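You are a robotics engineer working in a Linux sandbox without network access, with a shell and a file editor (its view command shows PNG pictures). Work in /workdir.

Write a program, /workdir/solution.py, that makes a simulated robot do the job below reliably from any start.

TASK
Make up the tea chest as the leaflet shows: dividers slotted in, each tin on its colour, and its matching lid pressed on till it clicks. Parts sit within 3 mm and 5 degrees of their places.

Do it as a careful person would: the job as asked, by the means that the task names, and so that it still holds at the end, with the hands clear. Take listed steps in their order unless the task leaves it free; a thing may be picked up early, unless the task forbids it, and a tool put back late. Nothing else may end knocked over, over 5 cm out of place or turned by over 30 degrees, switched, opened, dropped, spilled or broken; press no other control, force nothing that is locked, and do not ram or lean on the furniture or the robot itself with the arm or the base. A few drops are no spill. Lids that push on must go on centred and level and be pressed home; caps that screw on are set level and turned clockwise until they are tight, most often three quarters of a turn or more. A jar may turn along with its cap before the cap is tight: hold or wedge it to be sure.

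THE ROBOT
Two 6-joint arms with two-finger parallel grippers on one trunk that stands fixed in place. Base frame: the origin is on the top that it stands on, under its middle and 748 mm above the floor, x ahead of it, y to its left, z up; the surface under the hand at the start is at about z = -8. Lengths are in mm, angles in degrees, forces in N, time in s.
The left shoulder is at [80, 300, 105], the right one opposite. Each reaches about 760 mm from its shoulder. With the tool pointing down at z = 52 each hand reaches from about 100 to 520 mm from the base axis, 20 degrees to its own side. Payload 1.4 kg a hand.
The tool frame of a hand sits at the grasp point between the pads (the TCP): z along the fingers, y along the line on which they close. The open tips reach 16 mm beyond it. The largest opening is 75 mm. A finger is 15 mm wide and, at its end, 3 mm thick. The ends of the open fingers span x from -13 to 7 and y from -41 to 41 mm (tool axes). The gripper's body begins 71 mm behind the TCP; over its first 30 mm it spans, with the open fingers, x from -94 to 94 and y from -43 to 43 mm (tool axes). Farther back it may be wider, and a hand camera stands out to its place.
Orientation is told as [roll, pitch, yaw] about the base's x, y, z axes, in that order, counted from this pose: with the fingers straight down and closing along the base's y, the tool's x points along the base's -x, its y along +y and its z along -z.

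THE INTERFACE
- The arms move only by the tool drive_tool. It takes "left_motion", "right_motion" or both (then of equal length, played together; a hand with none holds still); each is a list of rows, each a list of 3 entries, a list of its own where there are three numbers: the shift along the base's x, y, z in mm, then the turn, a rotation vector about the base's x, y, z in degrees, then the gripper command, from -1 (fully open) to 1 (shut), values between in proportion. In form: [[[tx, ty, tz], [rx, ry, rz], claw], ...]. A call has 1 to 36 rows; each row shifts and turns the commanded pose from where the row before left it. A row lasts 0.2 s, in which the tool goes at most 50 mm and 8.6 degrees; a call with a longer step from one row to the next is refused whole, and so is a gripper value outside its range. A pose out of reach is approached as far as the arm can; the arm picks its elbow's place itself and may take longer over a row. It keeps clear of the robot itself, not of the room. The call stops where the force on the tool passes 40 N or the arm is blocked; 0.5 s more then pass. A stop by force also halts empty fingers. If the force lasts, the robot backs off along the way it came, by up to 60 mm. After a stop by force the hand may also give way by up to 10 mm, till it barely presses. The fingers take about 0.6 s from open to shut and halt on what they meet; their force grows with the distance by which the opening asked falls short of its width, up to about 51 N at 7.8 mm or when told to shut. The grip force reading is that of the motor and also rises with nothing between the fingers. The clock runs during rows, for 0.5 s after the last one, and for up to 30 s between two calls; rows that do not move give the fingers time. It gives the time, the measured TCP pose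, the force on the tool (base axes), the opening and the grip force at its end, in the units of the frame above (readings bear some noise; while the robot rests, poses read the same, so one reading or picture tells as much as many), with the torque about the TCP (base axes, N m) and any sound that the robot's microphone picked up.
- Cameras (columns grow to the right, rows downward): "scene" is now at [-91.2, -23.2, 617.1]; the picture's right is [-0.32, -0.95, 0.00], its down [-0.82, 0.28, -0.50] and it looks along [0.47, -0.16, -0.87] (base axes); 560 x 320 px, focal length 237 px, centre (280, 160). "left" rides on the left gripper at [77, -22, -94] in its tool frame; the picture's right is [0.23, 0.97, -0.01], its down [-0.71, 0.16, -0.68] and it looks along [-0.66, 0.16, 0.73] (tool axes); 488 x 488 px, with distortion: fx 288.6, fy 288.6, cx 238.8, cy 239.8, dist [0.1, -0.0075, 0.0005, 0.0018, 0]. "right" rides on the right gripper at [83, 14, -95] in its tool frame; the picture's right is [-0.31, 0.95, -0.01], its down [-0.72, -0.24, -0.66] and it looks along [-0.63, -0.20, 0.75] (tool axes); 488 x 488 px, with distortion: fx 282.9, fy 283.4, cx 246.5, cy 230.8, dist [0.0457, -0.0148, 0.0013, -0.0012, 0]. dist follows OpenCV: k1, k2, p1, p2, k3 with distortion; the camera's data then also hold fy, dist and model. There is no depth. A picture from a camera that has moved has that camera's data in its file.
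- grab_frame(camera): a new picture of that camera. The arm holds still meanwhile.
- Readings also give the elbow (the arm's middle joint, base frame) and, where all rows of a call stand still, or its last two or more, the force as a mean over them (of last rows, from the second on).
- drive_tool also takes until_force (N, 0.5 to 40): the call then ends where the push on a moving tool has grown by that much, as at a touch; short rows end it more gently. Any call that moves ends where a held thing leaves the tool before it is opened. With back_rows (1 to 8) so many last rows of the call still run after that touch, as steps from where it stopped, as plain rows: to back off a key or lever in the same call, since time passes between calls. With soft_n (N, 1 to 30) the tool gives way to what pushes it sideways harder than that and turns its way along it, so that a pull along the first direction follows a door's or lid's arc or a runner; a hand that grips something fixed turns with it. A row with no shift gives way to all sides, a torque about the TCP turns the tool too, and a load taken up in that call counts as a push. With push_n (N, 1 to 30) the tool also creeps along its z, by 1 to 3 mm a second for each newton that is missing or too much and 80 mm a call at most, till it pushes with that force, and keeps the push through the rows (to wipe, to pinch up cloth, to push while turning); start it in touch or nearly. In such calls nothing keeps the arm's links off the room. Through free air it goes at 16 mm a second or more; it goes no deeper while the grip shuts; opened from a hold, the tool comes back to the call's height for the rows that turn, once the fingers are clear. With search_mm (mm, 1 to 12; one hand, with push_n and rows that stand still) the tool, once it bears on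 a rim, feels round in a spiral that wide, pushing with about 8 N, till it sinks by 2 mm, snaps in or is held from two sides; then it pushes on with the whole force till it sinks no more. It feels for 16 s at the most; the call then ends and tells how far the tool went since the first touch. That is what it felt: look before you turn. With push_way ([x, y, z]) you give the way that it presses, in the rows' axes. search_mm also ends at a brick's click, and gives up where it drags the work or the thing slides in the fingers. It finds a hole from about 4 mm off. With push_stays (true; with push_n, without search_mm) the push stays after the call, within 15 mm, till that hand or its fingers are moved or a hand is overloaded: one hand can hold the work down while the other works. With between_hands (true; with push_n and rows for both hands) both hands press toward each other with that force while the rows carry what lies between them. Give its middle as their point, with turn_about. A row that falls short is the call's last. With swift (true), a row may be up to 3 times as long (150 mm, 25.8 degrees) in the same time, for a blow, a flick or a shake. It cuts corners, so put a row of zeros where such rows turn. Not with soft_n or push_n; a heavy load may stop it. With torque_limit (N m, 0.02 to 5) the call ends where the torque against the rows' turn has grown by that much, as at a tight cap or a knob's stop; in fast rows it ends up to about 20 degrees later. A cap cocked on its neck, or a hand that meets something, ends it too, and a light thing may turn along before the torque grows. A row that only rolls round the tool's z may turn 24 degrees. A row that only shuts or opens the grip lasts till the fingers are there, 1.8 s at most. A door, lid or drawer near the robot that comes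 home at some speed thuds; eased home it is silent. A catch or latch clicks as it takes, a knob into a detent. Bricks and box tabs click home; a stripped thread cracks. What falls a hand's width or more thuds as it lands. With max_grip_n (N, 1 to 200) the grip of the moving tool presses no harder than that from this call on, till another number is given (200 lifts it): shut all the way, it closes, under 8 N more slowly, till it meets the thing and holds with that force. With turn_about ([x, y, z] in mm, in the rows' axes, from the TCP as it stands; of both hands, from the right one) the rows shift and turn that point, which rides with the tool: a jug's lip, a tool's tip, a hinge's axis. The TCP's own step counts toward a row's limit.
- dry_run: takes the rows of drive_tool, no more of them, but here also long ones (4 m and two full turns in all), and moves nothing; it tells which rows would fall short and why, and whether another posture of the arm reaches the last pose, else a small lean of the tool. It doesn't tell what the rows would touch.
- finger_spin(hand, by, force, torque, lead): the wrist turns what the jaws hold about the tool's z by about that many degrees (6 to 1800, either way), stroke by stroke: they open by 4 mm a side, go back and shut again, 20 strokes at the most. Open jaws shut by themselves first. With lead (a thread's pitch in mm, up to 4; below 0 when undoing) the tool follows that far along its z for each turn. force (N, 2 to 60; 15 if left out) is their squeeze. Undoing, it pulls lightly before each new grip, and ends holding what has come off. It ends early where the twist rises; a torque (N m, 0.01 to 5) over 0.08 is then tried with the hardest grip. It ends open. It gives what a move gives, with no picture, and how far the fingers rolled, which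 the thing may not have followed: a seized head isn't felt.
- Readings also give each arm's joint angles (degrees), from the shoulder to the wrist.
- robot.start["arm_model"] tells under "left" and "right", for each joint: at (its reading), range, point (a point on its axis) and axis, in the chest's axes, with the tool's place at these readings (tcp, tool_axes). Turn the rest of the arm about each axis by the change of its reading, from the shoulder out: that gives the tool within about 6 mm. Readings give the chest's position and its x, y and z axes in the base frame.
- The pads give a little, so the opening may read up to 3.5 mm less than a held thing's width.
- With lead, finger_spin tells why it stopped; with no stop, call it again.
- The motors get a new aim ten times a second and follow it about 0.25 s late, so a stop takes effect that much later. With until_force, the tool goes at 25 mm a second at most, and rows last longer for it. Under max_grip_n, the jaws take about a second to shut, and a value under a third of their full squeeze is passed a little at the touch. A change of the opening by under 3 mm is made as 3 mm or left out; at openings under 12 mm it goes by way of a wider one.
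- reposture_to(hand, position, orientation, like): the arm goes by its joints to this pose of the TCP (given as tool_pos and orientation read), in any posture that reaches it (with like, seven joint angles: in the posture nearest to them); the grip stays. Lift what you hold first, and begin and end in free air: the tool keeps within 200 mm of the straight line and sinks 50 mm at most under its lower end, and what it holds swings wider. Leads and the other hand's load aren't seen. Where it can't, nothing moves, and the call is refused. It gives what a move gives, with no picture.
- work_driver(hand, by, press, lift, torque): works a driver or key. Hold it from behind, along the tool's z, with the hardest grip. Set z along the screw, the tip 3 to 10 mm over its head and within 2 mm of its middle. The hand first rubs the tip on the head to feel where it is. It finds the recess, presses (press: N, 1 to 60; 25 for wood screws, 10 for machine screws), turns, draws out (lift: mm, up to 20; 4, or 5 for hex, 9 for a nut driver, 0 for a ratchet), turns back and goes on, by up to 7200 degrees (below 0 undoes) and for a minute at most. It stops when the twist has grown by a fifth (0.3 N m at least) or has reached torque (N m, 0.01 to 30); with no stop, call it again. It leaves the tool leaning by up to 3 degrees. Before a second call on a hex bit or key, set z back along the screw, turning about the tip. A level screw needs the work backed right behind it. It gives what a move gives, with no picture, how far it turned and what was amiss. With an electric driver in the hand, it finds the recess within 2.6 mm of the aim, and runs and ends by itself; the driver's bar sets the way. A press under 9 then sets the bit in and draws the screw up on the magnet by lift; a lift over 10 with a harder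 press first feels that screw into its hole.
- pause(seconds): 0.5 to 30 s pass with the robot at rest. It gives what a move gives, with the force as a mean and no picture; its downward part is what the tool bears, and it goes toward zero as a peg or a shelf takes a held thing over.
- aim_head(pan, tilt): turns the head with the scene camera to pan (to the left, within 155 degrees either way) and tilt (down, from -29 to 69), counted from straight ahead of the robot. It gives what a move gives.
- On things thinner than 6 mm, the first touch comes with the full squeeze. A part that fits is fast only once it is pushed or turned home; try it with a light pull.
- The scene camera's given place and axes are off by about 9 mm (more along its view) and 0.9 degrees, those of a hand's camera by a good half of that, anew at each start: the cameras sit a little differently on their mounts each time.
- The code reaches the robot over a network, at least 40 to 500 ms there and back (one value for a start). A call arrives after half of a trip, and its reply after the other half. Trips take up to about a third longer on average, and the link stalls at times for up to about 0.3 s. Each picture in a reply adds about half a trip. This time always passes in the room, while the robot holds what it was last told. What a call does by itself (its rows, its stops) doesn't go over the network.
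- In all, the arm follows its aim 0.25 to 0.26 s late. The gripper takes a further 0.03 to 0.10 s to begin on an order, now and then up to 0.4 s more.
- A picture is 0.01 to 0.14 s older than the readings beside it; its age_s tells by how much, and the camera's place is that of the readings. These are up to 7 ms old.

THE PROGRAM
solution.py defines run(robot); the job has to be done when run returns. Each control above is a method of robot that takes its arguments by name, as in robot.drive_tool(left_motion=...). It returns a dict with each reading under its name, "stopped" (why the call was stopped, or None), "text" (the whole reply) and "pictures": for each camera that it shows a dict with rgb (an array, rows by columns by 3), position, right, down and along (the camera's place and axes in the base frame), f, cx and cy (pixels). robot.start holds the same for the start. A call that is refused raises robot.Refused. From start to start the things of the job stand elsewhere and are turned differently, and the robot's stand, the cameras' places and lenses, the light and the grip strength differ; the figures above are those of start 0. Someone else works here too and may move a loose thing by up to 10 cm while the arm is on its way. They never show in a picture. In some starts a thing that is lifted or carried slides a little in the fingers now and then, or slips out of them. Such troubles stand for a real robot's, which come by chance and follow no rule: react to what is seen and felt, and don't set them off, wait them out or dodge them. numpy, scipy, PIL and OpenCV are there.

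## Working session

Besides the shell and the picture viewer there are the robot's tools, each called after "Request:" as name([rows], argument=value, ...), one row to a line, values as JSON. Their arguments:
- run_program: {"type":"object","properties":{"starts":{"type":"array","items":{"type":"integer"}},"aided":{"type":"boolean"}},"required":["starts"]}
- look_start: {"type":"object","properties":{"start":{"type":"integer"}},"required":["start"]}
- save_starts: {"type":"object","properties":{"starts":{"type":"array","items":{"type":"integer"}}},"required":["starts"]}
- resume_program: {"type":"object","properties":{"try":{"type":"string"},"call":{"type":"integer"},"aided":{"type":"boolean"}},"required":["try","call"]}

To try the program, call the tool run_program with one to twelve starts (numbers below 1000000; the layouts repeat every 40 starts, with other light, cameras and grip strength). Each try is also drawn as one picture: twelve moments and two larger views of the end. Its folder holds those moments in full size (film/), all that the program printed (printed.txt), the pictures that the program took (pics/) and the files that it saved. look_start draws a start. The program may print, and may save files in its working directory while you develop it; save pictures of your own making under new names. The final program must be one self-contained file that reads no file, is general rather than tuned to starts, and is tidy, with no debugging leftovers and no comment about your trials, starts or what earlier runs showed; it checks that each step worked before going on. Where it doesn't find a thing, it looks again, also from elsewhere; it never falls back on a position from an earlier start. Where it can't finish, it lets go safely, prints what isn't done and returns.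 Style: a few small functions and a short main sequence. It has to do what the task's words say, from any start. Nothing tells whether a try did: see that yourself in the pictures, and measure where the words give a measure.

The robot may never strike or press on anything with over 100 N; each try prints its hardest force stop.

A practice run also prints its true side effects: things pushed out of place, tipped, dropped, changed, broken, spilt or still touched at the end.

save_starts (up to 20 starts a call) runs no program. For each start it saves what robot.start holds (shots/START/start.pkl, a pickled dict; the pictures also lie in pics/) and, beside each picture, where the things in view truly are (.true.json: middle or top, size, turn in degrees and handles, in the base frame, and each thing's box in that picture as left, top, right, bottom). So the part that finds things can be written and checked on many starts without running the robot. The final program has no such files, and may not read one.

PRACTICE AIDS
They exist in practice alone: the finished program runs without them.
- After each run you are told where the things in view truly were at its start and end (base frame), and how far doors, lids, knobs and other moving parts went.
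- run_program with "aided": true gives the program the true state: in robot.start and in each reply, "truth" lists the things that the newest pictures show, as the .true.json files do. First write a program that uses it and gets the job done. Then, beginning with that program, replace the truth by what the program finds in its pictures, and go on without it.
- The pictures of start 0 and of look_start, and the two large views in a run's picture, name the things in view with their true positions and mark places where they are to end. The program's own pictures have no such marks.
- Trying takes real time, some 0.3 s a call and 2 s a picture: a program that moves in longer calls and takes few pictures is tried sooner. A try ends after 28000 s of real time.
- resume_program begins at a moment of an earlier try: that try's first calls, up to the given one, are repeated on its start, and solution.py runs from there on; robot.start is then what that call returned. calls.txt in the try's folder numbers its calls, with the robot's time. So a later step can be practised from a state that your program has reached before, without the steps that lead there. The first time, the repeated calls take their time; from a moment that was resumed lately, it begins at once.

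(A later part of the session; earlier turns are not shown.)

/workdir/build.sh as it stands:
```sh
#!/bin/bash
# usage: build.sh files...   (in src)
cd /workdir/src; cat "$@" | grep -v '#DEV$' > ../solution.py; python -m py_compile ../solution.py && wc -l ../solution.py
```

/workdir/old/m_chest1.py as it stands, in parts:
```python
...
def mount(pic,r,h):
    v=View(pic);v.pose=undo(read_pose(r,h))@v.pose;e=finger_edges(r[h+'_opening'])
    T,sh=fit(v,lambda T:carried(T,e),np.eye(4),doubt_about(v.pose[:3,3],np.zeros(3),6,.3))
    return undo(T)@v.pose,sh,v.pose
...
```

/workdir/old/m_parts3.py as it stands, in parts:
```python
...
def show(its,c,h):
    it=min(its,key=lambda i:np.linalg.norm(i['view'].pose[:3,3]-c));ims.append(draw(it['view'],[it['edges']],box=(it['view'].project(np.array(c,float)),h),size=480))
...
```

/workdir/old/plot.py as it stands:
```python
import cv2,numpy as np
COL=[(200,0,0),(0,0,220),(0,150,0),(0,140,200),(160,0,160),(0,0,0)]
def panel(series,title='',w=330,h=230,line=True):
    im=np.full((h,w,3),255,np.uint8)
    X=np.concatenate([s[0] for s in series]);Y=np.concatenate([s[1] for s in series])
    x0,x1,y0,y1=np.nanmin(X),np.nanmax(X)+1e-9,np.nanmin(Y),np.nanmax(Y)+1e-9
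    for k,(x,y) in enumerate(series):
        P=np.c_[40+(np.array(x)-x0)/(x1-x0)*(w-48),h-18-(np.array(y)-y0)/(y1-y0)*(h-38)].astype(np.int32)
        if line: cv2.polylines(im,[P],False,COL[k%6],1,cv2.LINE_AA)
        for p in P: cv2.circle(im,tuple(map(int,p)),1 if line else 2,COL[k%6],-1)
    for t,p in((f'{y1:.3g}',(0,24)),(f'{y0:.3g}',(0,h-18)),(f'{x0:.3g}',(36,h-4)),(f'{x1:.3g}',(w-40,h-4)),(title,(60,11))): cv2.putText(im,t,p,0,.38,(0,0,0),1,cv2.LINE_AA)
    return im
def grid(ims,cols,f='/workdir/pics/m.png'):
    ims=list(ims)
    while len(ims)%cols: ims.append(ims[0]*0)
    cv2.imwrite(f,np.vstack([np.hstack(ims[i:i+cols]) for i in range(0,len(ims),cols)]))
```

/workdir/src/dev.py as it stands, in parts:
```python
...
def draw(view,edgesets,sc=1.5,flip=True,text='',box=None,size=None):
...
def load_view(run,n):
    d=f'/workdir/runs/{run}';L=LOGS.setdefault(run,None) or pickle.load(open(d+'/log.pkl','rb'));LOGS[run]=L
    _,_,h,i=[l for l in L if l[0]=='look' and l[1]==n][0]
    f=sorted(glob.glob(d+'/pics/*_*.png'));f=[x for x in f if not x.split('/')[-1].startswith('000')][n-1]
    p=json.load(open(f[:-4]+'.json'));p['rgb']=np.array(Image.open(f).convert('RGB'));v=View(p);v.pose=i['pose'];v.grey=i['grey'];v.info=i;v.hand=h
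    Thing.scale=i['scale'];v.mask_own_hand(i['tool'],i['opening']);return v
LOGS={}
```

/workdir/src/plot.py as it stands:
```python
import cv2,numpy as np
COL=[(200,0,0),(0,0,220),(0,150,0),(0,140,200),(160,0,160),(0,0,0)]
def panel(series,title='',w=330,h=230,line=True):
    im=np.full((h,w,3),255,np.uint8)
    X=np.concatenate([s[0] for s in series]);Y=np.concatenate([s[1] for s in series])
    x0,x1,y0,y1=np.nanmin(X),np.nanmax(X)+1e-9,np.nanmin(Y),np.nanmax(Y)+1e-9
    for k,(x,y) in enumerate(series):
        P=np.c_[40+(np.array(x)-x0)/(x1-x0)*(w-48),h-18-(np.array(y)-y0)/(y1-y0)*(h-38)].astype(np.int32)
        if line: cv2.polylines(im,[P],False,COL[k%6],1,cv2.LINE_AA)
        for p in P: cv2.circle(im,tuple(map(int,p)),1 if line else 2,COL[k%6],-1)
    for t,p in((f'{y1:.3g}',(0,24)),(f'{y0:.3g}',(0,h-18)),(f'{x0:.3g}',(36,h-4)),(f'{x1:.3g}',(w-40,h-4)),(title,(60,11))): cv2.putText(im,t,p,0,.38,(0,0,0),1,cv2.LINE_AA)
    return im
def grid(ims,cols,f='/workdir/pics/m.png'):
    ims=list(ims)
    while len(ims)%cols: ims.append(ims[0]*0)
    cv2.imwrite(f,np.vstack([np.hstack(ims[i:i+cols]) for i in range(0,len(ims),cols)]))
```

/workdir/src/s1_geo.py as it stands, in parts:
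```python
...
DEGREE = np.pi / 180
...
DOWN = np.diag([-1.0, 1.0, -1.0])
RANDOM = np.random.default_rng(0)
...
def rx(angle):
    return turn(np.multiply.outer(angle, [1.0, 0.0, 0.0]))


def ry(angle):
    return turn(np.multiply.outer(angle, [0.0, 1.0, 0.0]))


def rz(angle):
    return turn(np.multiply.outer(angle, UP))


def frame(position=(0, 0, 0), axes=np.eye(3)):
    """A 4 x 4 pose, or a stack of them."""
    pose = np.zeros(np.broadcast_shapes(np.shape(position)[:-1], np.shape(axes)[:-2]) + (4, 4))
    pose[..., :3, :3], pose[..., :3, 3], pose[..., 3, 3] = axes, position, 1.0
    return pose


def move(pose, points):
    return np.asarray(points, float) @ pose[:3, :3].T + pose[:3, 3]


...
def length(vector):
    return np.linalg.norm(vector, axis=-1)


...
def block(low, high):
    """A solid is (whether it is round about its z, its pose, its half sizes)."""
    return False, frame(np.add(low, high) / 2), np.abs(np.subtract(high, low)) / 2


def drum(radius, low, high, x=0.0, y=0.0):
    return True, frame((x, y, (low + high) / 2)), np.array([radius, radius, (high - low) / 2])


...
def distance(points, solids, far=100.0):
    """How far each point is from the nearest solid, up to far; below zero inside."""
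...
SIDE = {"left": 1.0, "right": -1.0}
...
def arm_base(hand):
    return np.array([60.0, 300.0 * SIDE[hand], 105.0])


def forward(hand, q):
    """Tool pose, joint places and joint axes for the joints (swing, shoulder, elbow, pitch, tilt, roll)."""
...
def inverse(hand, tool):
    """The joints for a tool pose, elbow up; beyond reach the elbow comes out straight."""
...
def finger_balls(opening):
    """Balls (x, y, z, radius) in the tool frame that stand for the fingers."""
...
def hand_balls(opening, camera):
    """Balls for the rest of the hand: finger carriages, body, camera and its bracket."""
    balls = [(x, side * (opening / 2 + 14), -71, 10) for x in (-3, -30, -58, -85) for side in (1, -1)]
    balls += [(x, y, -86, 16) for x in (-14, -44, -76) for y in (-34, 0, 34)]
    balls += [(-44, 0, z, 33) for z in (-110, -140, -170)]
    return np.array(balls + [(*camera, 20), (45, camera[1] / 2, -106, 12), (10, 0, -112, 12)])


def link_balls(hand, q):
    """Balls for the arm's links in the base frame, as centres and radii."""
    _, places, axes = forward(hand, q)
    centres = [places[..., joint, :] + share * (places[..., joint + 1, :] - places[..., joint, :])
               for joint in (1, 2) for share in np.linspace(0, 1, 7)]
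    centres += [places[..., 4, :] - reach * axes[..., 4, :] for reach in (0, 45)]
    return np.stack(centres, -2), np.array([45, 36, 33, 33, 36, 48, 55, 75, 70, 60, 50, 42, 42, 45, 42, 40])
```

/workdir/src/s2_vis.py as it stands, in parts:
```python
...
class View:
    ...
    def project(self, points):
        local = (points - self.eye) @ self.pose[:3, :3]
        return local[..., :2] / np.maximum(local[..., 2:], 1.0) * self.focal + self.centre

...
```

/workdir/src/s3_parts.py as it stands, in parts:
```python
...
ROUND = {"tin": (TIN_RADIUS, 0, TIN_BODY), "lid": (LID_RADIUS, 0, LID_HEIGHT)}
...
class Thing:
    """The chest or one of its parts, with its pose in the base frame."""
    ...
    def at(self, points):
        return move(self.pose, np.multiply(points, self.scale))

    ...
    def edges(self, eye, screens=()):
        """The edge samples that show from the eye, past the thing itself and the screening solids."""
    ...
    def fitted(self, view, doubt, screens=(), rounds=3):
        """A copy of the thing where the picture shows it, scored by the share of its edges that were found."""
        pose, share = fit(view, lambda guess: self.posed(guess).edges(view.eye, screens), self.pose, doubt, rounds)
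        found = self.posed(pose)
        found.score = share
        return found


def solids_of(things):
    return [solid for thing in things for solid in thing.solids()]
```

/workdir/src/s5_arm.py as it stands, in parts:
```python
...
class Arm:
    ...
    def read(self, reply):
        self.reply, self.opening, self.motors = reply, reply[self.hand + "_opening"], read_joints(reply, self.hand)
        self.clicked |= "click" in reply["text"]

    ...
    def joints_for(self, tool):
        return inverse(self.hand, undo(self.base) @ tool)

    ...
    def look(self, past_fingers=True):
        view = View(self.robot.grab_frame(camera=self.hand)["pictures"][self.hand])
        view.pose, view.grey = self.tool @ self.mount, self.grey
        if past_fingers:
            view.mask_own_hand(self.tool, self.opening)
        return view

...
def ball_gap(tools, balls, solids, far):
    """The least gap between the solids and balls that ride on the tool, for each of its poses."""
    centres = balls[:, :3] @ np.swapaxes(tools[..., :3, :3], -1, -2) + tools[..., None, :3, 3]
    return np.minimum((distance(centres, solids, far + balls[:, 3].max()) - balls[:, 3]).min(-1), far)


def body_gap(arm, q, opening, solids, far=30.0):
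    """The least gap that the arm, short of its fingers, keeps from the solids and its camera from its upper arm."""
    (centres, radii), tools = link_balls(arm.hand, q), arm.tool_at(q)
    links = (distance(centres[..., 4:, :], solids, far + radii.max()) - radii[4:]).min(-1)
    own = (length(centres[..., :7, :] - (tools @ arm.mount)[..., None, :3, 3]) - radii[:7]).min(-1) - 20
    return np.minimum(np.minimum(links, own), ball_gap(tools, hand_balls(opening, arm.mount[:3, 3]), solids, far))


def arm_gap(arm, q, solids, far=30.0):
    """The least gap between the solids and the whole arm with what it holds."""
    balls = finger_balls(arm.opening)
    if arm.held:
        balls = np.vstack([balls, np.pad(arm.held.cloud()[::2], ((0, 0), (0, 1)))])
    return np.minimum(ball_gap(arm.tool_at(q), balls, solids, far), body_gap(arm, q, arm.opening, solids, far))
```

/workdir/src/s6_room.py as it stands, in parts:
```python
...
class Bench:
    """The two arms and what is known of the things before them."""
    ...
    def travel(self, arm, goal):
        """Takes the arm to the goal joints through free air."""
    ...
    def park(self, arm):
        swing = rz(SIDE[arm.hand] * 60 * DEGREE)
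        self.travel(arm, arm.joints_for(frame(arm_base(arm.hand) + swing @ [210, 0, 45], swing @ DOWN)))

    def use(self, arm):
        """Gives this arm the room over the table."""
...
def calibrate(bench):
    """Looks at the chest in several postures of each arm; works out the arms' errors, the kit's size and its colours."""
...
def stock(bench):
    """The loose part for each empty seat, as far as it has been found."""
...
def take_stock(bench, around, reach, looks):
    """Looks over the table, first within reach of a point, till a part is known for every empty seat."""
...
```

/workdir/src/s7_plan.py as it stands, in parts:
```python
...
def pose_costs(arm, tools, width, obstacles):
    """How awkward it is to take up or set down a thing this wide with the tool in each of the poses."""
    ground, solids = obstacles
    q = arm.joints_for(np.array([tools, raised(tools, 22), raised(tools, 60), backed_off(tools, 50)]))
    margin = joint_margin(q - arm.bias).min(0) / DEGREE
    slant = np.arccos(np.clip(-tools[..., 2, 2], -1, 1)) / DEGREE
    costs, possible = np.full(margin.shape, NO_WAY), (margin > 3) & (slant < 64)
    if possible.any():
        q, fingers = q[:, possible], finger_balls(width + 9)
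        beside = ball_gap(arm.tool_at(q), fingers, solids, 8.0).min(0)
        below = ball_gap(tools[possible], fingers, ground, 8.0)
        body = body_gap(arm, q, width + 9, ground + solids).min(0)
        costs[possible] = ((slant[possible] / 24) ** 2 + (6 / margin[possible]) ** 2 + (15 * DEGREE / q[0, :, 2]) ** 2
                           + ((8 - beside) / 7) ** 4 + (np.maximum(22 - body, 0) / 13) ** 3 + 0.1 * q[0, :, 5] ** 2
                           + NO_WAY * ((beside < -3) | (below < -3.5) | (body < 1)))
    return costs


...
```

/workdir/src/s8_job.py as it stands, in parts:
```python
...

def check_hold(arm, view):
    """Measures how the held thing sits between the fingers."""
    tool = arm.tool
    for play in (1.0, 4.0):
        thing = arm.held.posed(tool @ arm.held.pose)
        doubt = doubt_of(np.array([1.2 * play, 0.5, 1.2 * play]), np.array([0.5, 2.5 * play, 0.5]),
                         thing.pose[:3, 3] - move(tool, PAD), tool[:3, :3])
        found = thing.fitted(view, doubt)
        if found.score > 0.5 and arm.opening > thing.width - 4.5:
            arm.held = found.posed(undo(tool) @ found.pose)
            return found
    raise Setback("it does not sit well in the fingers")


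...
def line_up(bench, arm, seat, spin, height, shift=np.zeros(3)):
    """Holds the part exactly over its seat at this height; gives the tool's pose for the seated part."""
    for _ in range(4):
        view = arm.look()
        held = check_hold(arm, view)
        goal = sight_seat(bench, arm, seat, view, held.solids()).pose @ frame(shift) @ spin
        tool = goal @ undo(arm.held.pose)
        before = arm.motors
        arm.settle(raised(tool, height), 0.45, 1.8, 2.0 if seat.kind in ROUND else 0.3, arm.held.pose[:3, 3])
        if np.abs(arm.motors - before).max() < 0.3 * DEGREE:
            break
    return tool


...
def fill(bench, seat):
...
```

```bash
cd /workdir/src; cat > show.py <<'E'
# show.py run cols size n[:zoomkind] ...   draws the logged fits of picture n
from dev import *
import sys
run=[d.split('/')[-1] for d in glob.glob('/workdir/runs/'+sys.argv[1].replace('_','_start').zfill(0))][0];cols=int(sys.argv[2]);S=int(sys.argv[3]);ims=[]
for a in sys.argv[4:]:
    n,_,z=a.partition(':');plain=n.endswith('p');n=int(n.rstrip('p'));v=load_view(run,n)
    F=[l for l in LOGS[run] if l[0]=='fit' and l[1]==n];T=[Thing(l[2],l[4],l[5]) for l in F]
    box=((243.5,243.5),244)
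    if z=='h': box=(v.project(move(v.info['tool'],[0,0,20])),110)
    elif z and z[0].isdigit(): x,y,h=map(int,z.split(','));box=((487-x,487-y),h)
    elif z: t=[t for t in T if t.kind==z][-1];box=(v.project(t.middle),283*(45 if t.kind in ROUND else 80)/length(t.middle-v.eye))
    ims.append(draw(v,[] if plain else [t.edges(v.eye) for t in T],box=box,size=S,text=f'{n} {v.hand} '+' '.join(f'{t.kind}{t.score:.2f}' for t in T[:5])))
grid(ims,cols)
E
python show.py 013_8 3 560 73:h 74:h 75:h 77:h 77p:h 77
```

```text
(no output)
```

View /workdir/pics/m.png

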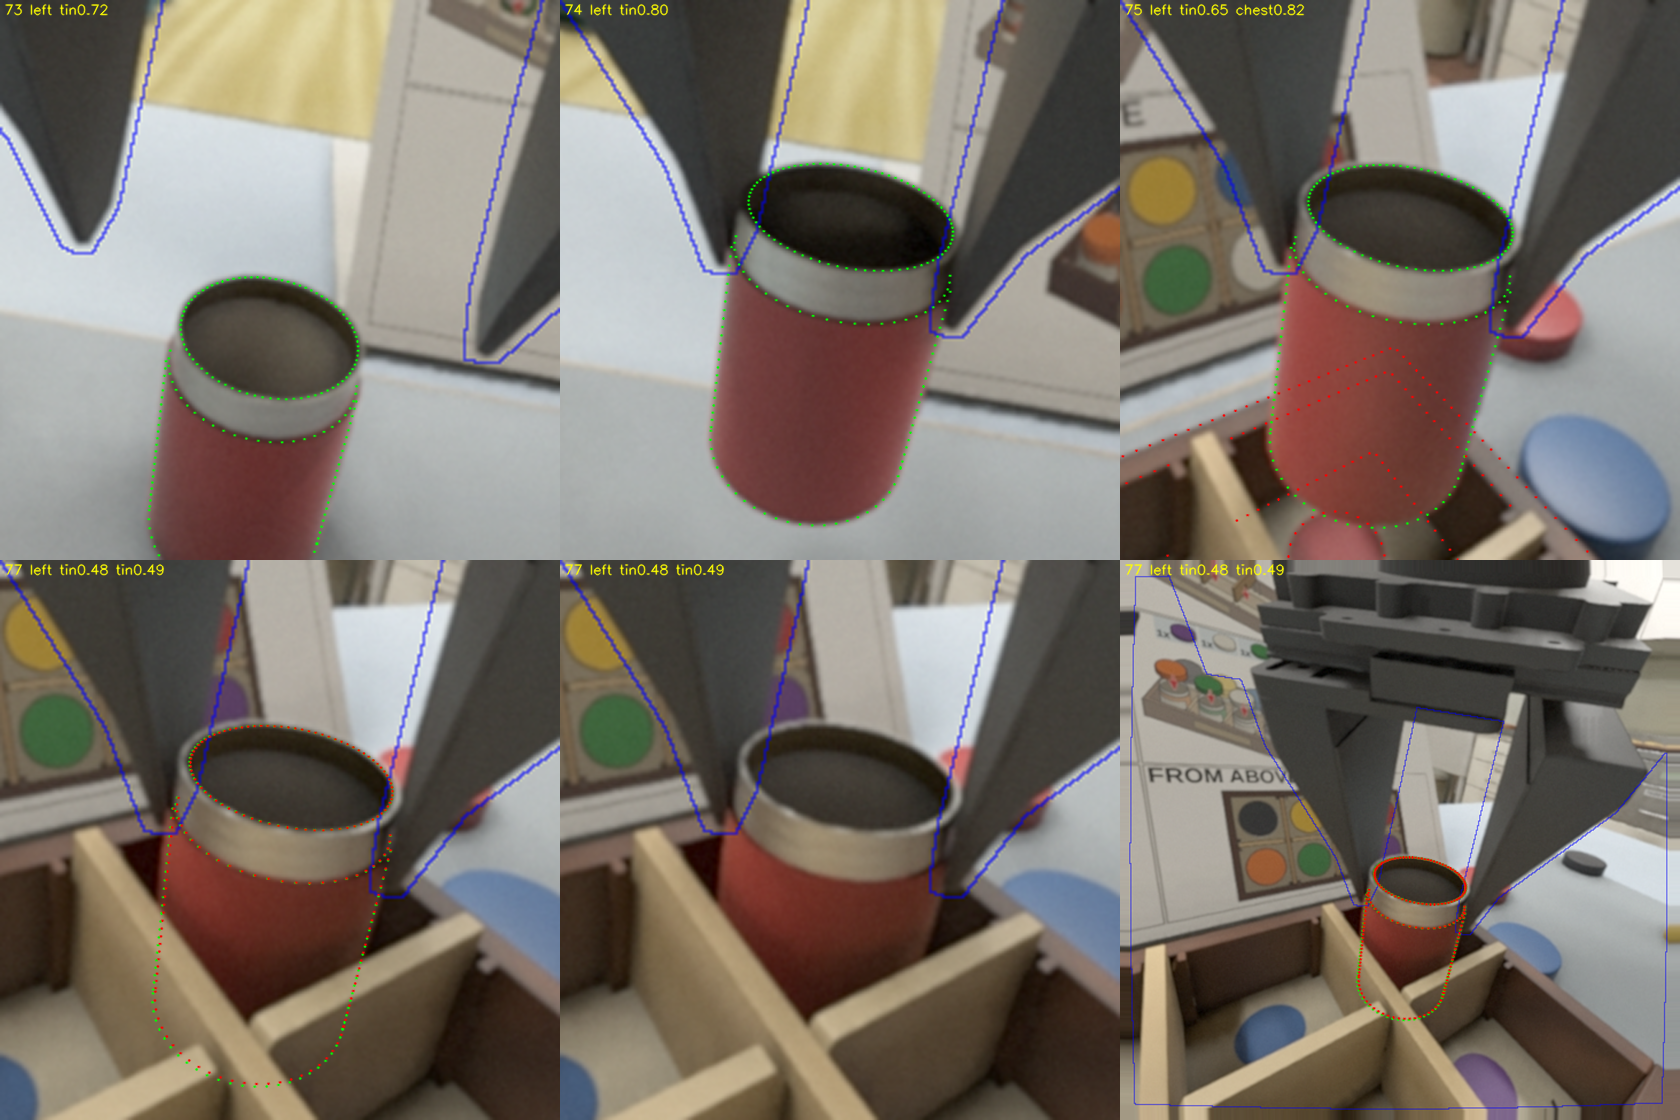

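```bash
cd /workdir/src; cat x2.py; cut -c1-420 ../runs/012_start6/dbg.txt | head -8; grep STOCK ../runs/013_start8/dbg.txt | cut -c1-1200; grep -c scan ../runs/013_start8/dbg.txt; grep "SETBACK\|PLAN\|DONE" ../runs/013_start8/dbg.txt
```

```text
def run(robot):
    b=Bench(robot);arm=b.arms[0];b.use(arm)
    for sw in (0,-70):
     for roll,tau in ((0,0),(0,-25),(90,0),(-90,0),(60,-10),(0,20)):
      R=rz(sw*DEGREE)@ry(-tau*DEGREE)@rz(roll*DEGREE)@DOWN
      P=[forward('left',arm.aim)[0]]+[frame(arm_base('left')+rz(sw*DEGREE)@[r,0,-70],R) for r in range(240,50,-8)]
      rows=[[list(o[:3]),list(o[3:]/DEGREE),0.] for o in map(offset,P,P[1:])]
      t=robot.dry_run(left_motion=rows)['text'];say(sw,roll,tau,t[:330].replace('\n',' '))
[14s p0] call 7 dry_run ["left hand would fall short: row 12, 13, 14, 15, 16, 17, 18, 19, 20, 21, 22, 23, 24 (row 12: the arm would meet the robot's body; short by 7.0 mm and 0.0 degrees; no clear posture reaches the last pose from here)"]
[14s p0] 0 0 0 left hand would fall short: row 12, 13, 14, 15, 16, 17, 18, 19, 20, 21, 22, 23, 24 (row 12: the arm would meet the robot's body; short by 7.0 mm and 0.0 degrees; no clear posture reaches the last pose from here)
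[14s p0] call 8 dry_run ["left hand would fall short: row 19, 20, 21, 22, 23, 24 (row 19: the arm would meet the robot's body; short by 11.0 mm and 0.0 degrees; no clear posture reaches the last pose from here; it does with the tool turned by [19.0, 21.0, -9.0] degrees about the base axes)"]
[14s p0] 0 0 -25 left hand would fall short: row 19, 20, 21, 22, 23, 24 (row 19: the arm would meet the robot's body; short by 11.0 mm and 0.0 degrees; no clear posture reaches the last pose from here; it does with the tool turned by [19.0, 21.0, -9.0] degrees about the base axes)
[14s p0] call 9 dry_run ["left hand would fall short: row 15, 16, 17, 18, 19, 20, 21, 22, 23, 24 (row 15: the arm would meet the robot's body; short by 5.0 mm and 0.0 degrees; no clear posture reaches the last pose from here)"]
[14s p0] 0 90 0 left hand would fall short: row 15, 16, 17, 18, 19, 20, 21, 22, 23, 24 (row 15: the arm would meet the robot's body; short by 5.0 mm and 0.0 degrees; no clear posture reaches the last pose from here)
[14s p0] call 10 dry_run ["left hand would fall short: row 16, 17, 18, 19, 20, 21, 22, 23, 24 (row 16: the arm would meet the robot's body; short by 11.0 mm and 0.0 degrees; no clear posture reaches the last pose from here)"]
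[14s p0] 0 -90 0 left hand would fall short: row 16, 17, 18, 19, 20, 21, 22, 23, 24 (row 16: the arm would meet the robot's body; short by 11.0 mm and 0.0 degrees; no clear posture reaches the last pose from here)
[304s p38] STOCK ['long [253.  31.  29.] ln1 s0.82', 'green lid [ 214. -233.   17.] ln1 s0.75', 'blue tin [203. 279.  38.] ln0 s0.74', 'purple lid [ 220. -331.   19.] ln2 s0.76', 'white lid [ 312. -382.    7.] ln0 s0.65', 'yellow lid [ 340. -269.   16.] ln0 s0.83', 'orange lid [ 278. -155.   17.] ln0 s0.73', 'red lid [ 459. -161.   16.] ln0 s0.83', 'black lid [ 458. -318.   16.] ln1 s0.83', 'long [210. -56.  29.] ln1 s0.56', 'blue lid [ 391. -123.   16.] ln0 s0.76', 'white tin [399. 385.  38.] ln1 s0.71', 'yellow tin [447. 451.  29.] ln2 s0.67', 'long [322. 407.  19.] ln14 s0.69', 'red tin [396. 283.  37.] ln1 s0.80', 'purple tin [212. 442.  28.] ln0 s0.83', 'black tin [303. 235.  38.] ln1 s0.75', 'orange tin [278. 304.  37.] ln0 s0.69'] MISSING ['short divider', 'short divider', 'short divider', 'green tin']
[417s p51] STOCK ['blue tin [203. 279.  38.] ln0 s0.74', 'white lid [ 312. -382.    7.] ln0 s0.65', 'black lid [ 458. -318.   16.] ln1 s0.83', 'white tin [399. 385.  38.] ln1 s0.71', 'yellow tin [447. 451.  29.] ln2 s0.67', 'long [322. 407.  19.] ln14 s0.69', 'purple lid [ 218. -342.    7.] ln1 s0.85', 'blue lid [ 392. -122.   16.] ln1 s0.84', 'black tin [302. 235.  38.] ln0 s0.67', 'yellow lid [ 339. -270.   16.] ln0 s0.79', 'red lid [ 458. -161.   17.] ln1 s0.75', 'short [ 214. -113.   30.] ln1 s0.82', 'short [204.  24.  29.] ln1 s0.78', 'orange tin [276. 304.  38.] ln0 s0.69', 'white tin [210. 441.  28.] ln1 s0.79', 'red tin [394. 284.  38.] ln0 s0.70', 'orange lid [ 278. -157.   16.] ln0 s0.84', 'green lid [ 214. -235.   16.] ln0 s0.84', 'short [195. 160.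  29.] ln1 s0.77'] MISSING ['green tin']
32
[304s p38] PLAN long divider long [253.  31.  29.] ln1 s0.82 left tilt 6 x -28 via None 0.0s
[356s p43] DONE long divider [-1.18 -0.42  0.64] calls 132
[417s p51] PLAN short divider short [ 214. -113.   30.] ln1 s0.82 right tilt 12 x 32 via None 0.0s
[484s p58] DONE short divider [-0.86 -1.35  0.14] calls 185
[484s p58] PLAN short divider short [204.  24.  29.] ln1 s0.78 left tilt 12 x 32 via None 0.0s
[551s p64] DONE short divider [-0.17  0.79  0.41] calls 221
[551s p64] PLAN short divider short [195. 160.  29.] ln1 s0.77 left tilt 6 x 32 via None 0.0s
[604s p71] DONE short divider [-0.67  1.74  0.64] calls 254
[604s p71] PLAN red tin red tin [394. 284.  38.] ln0 s0.70 left tilt 22 x 0 via None 0.1s
[644s p77] SETBACK it does not sit well in the fingers
```

```bash
cd /workdir/src; cat > x2.py <<'E'
import re
def run(robot):
    b=Bench(robot);D=[]
    for arm in b.arms:
      b.use(arm)
      b.travel(arm,arm.joints_for(frame(arm_base(arm.hand)+[270,0,20],DOWN)))
      for k in range(130):
        sw,roll,tau,side,z=RANDOM.uniform([-100,-110,-55,-35,0],[100,110,25,35,130])
        R=rz(sw*DEGREE)@ry(-tau*DEGREE)@rx(side*DEGREE*(k%2))@rz(roll*DEGREE)@DOWN
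        P=[forward(arm.hand,arm.aim)[0]]+[frame(arm_base(arm.hand)*[1,1,0]+rz(sw/2*DEGREE)@[270,0,120],rz(sw/2*DEGREE)@DOWN)]+[frame(arm_base(arm.hand)*[1,1,0]+rz(sw*DEGREE)@[r,0,z],R) for r in range(210+int(tau),45+int(tau),-5)]
        rows=[[list(o[:3]),list(o[3:]/DEGREE),-.4] for o in map(offset,P,P[1:])]
        t=robot._r.dry_run(**{arm.hand+'_motion':rows})['text'];D.append((arm.hand,P,t,arm.mount,(sw,roll,tau,side*(k%2),z)))
    pickle.dump(D,open('dry.pkl','wb'))
E
../build.sh s[1-9]_*.py x2.py dbg.py
```

```text
1533 ../solution.py
```

Request:
run_program(starts=[6], aided=true)

```text
start 6: the program ran to its end; ended at 48 s after 270 calls; force stops 0; side effects: none; picture: runs/014_start6/film.png
truly, at the start (base frame, mm): long divider middle [275.0, 52.0, 23.0], turned 94.0 degrees; short divider middle [216.0, 186.0, 23.0], turned 94.0 degrees; short divider middle [227.0, 48.0, 23.0], turned 94.0 degrees; short divider middle [254.0, -88.0, 23.0], turned 94.0 degrees; black tea tin middle [458.0, 386.0, 32.0], turned -83.0 degrees; yellow tea tin middle [293.0, 323.0, 32.0], turned 173.0 degrees; blue tea tin middle [285.0, 231.0, 32.0], turned 153.0 degrees; orange tea tin middle [444.0, 264.0, 32.0], turned 41.0 degrees; green tea tin middle [329.0, 452.0, 22.0], turned 15.0 degrees; white tea tin middle [354.0, 298.0, 32.0], turned -12.0 degrees; black tin lid middle [331.0, -377.0, -1.0], turned -175.0 degrees; yellow tin lid middle [466.0, -286.0, 10.0], turned 42.0 degrees; blue tin lid middle [339.0, -263.0, 10.0], turned -141.0 degrees; red tin lid middle [299.0, -178.0, 10.0], turned 158.0 degrees; orange tin lid middle [482.0, -372.0, -1.0], turned -123.0 degrees; green tin lid middle [192.0, -80.0, 10.0], turned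 -163.0 degrees
truly, at the end (base frame, mm): long divider middle [275.0, 52.0, 23.0], turned 94.0 degrees; short divider middle [216.0, 186.0, 23.0], turned 94.0 degrees; short divider middle [227.0, 48.0, 23.0], turned 94.0 degrees; short divider middle [254.0, -88.0, 23.0], turned 94.0 degrees; black tea tin middle [458.0, 386.0, 32.0], turned -83.0 degrees; yellow tea tin middle [293.0, 323.0, 32.0], turned 173.0 degrees; blue tea tin middle [285.0, 231.0, 32.0], turned 153.0 degrees; red tea tin middle [247.0, 452.0, 22.0], turned -104.0 degrees; orange tea tin middle [444.0, 264.0, 32.0], turned 41.0 degrees; green tea tin middle [329.0, 452.0, 22.0], turned 15.0 degrees; white tea tin middle [354.0, 298.0, 32.0], turned -12.0 degrees; purple tea tin middle [132.0, 361.0, 22.0], turned 9.0 degrees; black tin lid middle [331.0, -377.0, -1.0], turned -175.0 degrees; yellow tin lid middle [466.0, -286.0, 10.0], turned 42.0 degrees; blue tin lid middle [339.0, -263.0, 10.0], turned -141.0 degrees; red tin lid middle [299.0, -178.0, 10.0], turned 158.0 degrees
calls 10 pics 0 real 71 cpu 3 clock 36.8
```

```bash
cd /workdir/src; cat > t2.py <<'E'
from dev import *
from s8_job import *
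import re,collections
D=pickle.load(open('../runs/014_start6/dry.pkl','rb'));B=[];C=collections.Counter();OK=[]
for h,P,t,m,par in D:
    g=re.search(r'\(row (\d+): ([^;]*);',t);C[g and re.sub(r'\d','',g[2])]+=1
    n=int(g[1]) if g else len(P)
    if n>3: OK.append((h,P[n-1],m,par))
    if g and 'body' in g[2] and n>2: B.append((h,P[n],m,par))
print(C,len(B))
def parts(h,T,m):
    hb=hand_balls(53,m[:3,3]);return [finger_balls(53),hb[:8],hb[8:17],hb[17:20],hb[20:21],hb[21:]]
def gaps(h,T,m,r,top):
    y=300*SIDE[h];S=[drum(r,-30,top,60,y)];q=inverse(h,T);c,rad=link_balls(h,q)
    return [ball_gap(T,b,S,99.) for b in parts(h,T,m)]+[(length(c[:7]-move(T,m[:3,3]))-rad[:7]).min()-20,ball_gap(T,finger_balls(53),[block((14,y-110,-30),(98,y+110,20))],99.)]
G=np.array([gaps(*b[:3],52,150) for b in B])
for k in range(8):
    i=G.argmin(1)==k
    if i.any(): print(k,i.sum(),np.percentile(G[i,k],[0,10,50,90,100]))
for b,g in sorted(zip(B,G),key=lambda x:-x[1].min())[:14]: print(b[0],np.round(b[3]),g.round(),(move(b[1],b[2][:3,3])[2]).round(),(inverse(b[0],b[1])/DEGREE).round())
pts=np.array([[length((move(T,m[:3,3])-arm_base(h))[:2]),move(T,m[:3,3])[2]] for h,T,m,_ in B]);tp=np.array([[length((T[:3,3]-arm_base(h))[:2]),T[2,3]] for h,T,m,_ in B])
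i=np.isin(G.argmin(1),(4,6))
grid([panel([(pts[i,0],pts[i,1]),(pts[~i,0],pts[~i,1])],'cam',450,350,False),panel([(tp[i,0],tp[i,1]),(tp[~i,0],tp[~i,1])],'tcp',450,350,False)],2)
E
python t2.py
```

```text
Counter({"the arm would meet the robot's body": 200, 'joint  at its end ( is at the shoulder)': 60}) 196
0 67 [-12.52  -5.     8.45  18.59  26.14]
1 16 [ 2.74  9.27 13.52 17.64 22.03]
2 10 [ 3.61  8.47 15.69 24.19 28.25]
3 1 [11.6 11.6 11.6 11.6 11.6]
4 18 [-21.38  -8.79  -1.46  11.06  25.27]
6 36 [-14.66  -9.91  -1.79  10.87  18.34]
7 48 [-28.59  -4.75  10.11  27.25  38.24]
right [-92. -44. -21.  23.  75.] [43. 70. 82. 99. 69. 87. 59. 38.] 193.0 [-117.    3.  113.   93.  -13.   21.]
left [ 78. 109.  25.  15.  40.] [ 60.  47.  40.  38.  99.  93. 136.  37.] 123.0 [  77.  -46.  143.   59.  -15. -110.]
right [ 89. -42. -28. -20.  75.] [52. 80. 93. 99. 80. 99. 77. 33.] 148.0 [ 96.   5. 108.  97.  17.  49.]
left [-76. -99.  22. -25.  39.] [ 52.  42.  35.  40.  99.  92. 105.  31.] 83.0 [-61. -41. 140.  66.  30. 115.]
right [-89. -94.  21.   0.  35.] [ 58.  51.  45.  47.  99.  73. 111.  28.] 128.0 [-110.  -40.  141.   59.   -7.   74.]
right [ -34. -104.   16.  -17.   19.] [ 41.  33.  28.  30.  99.  81. 127.  41.] 92.0 [-30. -43. 143.  64.  18. 108.]
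right [ -52. -100.   12.   -0.   40.] [ 43.  38.  36.  46.  99.  71. 113.  27.] 135.0 [-73. -38. 137.  69.  -4.  80.]
right [ 32. -76.  -7.   2.  26.] [26. 28. 34. 64. 83. 66. 78. 36.] 117.0 [ 13. -19. 131.  76.   0.  58.]
right [-64. -64.  -5.  -0.  60.] [46. 46. 54. 85. 81. 80. 82. 26.] 150.0 [-77. -19. 122.  82.   1.  51.]
right [ 94. -43.  11.   6.  83.] [43. 39. 44. 72. 25. 39. 42. 41.] 169.0 [ 74. -33. 124.  80. -10.  23.]
left [ 31. 109.   2.  -0.  60.] [ 25.  25.  24.  43.  99.  75. 113.  58.] 153.0 [ 51. -35. 130.  83.   1. -90.]
right [-60. -55. -25. -28.  40.] [53. 73. 84. 99. 95. 99. 85. 23.] 89.0 [-48.   6. 114.  90.  23.  67.]
right [-95.  94.  11.   8.  81.] [29. 24. 23. 46. 70. 68. 74. 39.] 153.0 [-84. -43. 128.  82.  -5. -83.]
right [ 42. -49.  10. -30.  35.] [26. 22. 26. 51. 65. 55. 61. 46.] 68.0 [ 66. -28. 133.  78.  31.  76.]
```

View /workdir/pics/m.png

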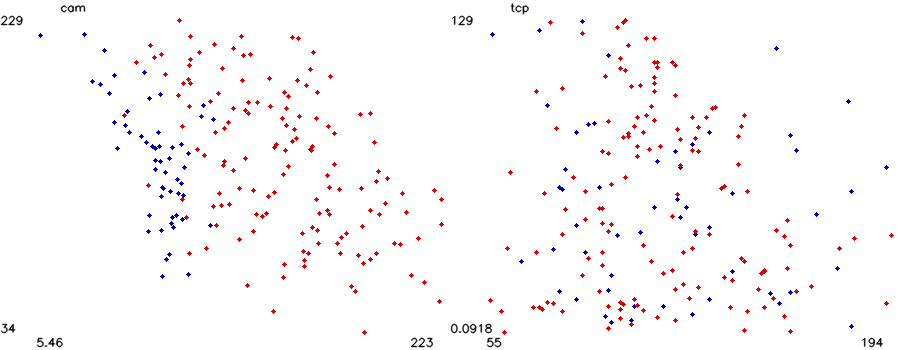

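```bash
cd /workdir/src; cat > t3.py <<'E'
from dev import *
from s8_job import *
import re,collections
D=pickle.load(open('../runs/014_start6/dry.pkl','rb'));B=[];OK=[]
for h,P,t,m,par in D:
    g=re.search(r'\(row (\d+): ([^;]*);',t);n=int(g[1])
    if n>3: (B if 'body' in g[2] else OK).append((h,(P[n]+P[n-1])/2,m,par))
A=B+OK;nb=len(B);print(nb,len(OK))
T=np.array([frame(-arm_base(a[0])*[1,1,0])@a[1] for a in A]);Q=np.array([inverse(a[0],a[1]) for a in A]);M=np.array([a[2][:3,3] for a in A])
def cen(T,b): return b[...,:3]@np.swapaxes(T[:,:3,:3],1,2)+T[:,None,:3,3]
for op in (53,75):
  fb=finger_balls(op);hb=hand_balls(op,np.array([80,0,-95]))[:20]
  def gaps(p):
    b=np.vstack([fb+[0,0,0,p[0]],hb+[0,0,0,p[1]]]);c=np.concatenate([cen(T,b),cen(T,M[:,None])],1);r=np.r_[b[:,3],20+p[2]]
    S1=[block((-p[3],-p[4],-30),(p[3],p[4],p[5]))];S2=[drum(p[6],-30,p[7])];S3=[block((-p[8],-p[9],-30),(p[8],p[9],p[10]))]
    cs=c@rz(Q[:,0]);S4=[block((-50,-p[11],p[12]),(p[13],p[11],p[14]))]
    ua=np.array([link_balls(a[0],q)[0][:7]-arm_base(a[0])*[1,1,0] for a,q in zip(A,Q)]) if not UA else UA[0];UA[:]=[ua]
    own=(length(ua-c[:,-1:])-[45,36,33,33,36,48,55]).min(1)-20-p[15]
    return np.array([(distance(c,S1)-r).min(1),(distance(c,S2)-r).min(1),(distance(c,S3)-r).min(1),(distance(cs,S4)-r).min(1),own])
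  UA=[];best=None
  p0=np.array([10,10,0,38,105,20,42,140,38,38,65,40,70,55,140,0.])
  def res(p):
    g=gaps(p).min(0);return np.r_[g[:nb],np.minimum(g[nb:],0),(p-p0)*.05]
  for k in range(6):
    r=least_squares(res,p0+RANDOM.normal(size=16)*5*(k>0),loss='soft_l1',f_scale=4)
    if best is None or r.cost<best.cost: best=r
  g=gaps(best.x);print(op,best.x.round(),np.percentile(g.min(0)[:nb],[0,5,25,75,95,100]),np.bincount(g.argmin(0)[:nb]))
  for k in range(5):
    i=g.argmin(0)[:nb]==k
    if i.any(): print('  ',k,np.percentile(g[k,:nb][i],[0,10,90,100]))
E
python t3.py
```

```text
196 8
53 [-81. -85. -91. 133. 203. 129.  42. 140.  38.  38.  65. 108.   5. 153. 198.  -4.] [-10.95  -5.73  -2.19   1.96   7.08  12.21] [ 70   0   0 104  22]
   0 [-6.76 -3.59  5.99 12.21]
   3 [-10.95  -4.17   4.99   9.37]
   4 [-9.64 -7.37  5.48  8.13]
75 [-46. -43. -51.  81. 151. 102.  88. 196.  56.  44.  83.  67.  42. 110. 160.  -3.] [-10.65  -6.6   -2.44   2.36   5.75  25.69] [58 13  0 96 29]
   0 [-8.51 -5.55  5.45 25.69]
   1 [-7.1  -2.42  2.26  4.66]
   3 [-10.65  -3.25   3.79   7.89]
   4 [-10.61  -6.47   4.61   7.17]
```

```bash
cd /workdir/src
cat > ed.py <<'E'
def rep(f,*pairs):
    s=open(f).read()
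    for a,b in zip(pairs[::2],pairs[1::2]):
        assert s.count(a)==1,(f,s.count(a),a)
        s=s.replace(a,b)
    open(f,'w').write(s)
def fn(f,name,new):
    """replace top-level def or method by name"""
    import re
    L=open(f).read().split('\n');I=[i for i,l in enumerate(L) if re.match(r'\s*def '+name+r'\(',l)];assert len(I)==1,(name,I);i=I[0]
    ind=len(L[i])-len(L[i].lstrip());j=i+1
    while j<len(L) and (not L[j].strip() or len(L[j])-len(L[j].lstrip())>ind): j+=1
    while not L[j-1].strip(): j-=1
    if not new.strip():
        while j<len(L)-1 and not L[j].strip(): j+=1
    open(f,'w').write('\n'.join(L[:i]+(new.strip('\n').split('\n') if new.strip() else [])+L[j:]))
E
python - <<'E'
from ed import *
rep('s8_job.py','def check_hold(arm, view):','def check_hold(arm, view, screens=()):','found = thing.fitted(view, doubt)','found = thing.fitted(view, doubt, screens)',
'held = check_hold(arm, view)','held = check_hold(arm, view, solids_of([bench.chest] + bench.parts(seat.below and seat.below.thing)))')
rep('s7_plan.py','''        body = body_gap(arm, q, width + 9, ground + solids).min(0)
''','''        body = body_gap(arm, q, width + 9, ground + solids).min(0)
        body = np.minimum(body, 8 + keep_out_gap(arm, q, width + 9).min(0))
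''')
rep('s5_arm.py','''def arm_gap(''','''def keep_out_gap(arm, q, opening):
    """The gap between the hand and the room round the arm's foot that the robot will not enter."""
    x, y, _ = arm_base(arm.hand)
    solids = [block((x - 52, y - 122, -30), (x + 52, y + 122, 48)), drum(70, -30, 150, x, y)]
    balls = np.vstack([finger_balls(opening), hand_balls(opening, arm.mount[:3, 3]) - [0, 0, 0, 5]])
    return ball_gap(forward(arm.hand, q - arm.bias)[0], balls, solids, 30.0)


def arm_gap(''')
E
cat > x3.py <<'E'
def run(robot):
    bench = Bench(robot)
    calibrate(bench)
    take_stock(bench, bench.chest.at([-50, 0, 0]), np.array([200.0, 440.0]), 16)
    have=stock(bench)
    for lid in bench.seats[12:]:
        if lid in have and lid.below in have:
            try: fill(bench, lid.below); fill(bench,lid); bench.busy.look()
            except KeyError: pass
    bench.park(bench.busy)
E
../build.sh s[1-9]_*.py x3.py dbg.py
```

```text
1539 ../solution.py
```

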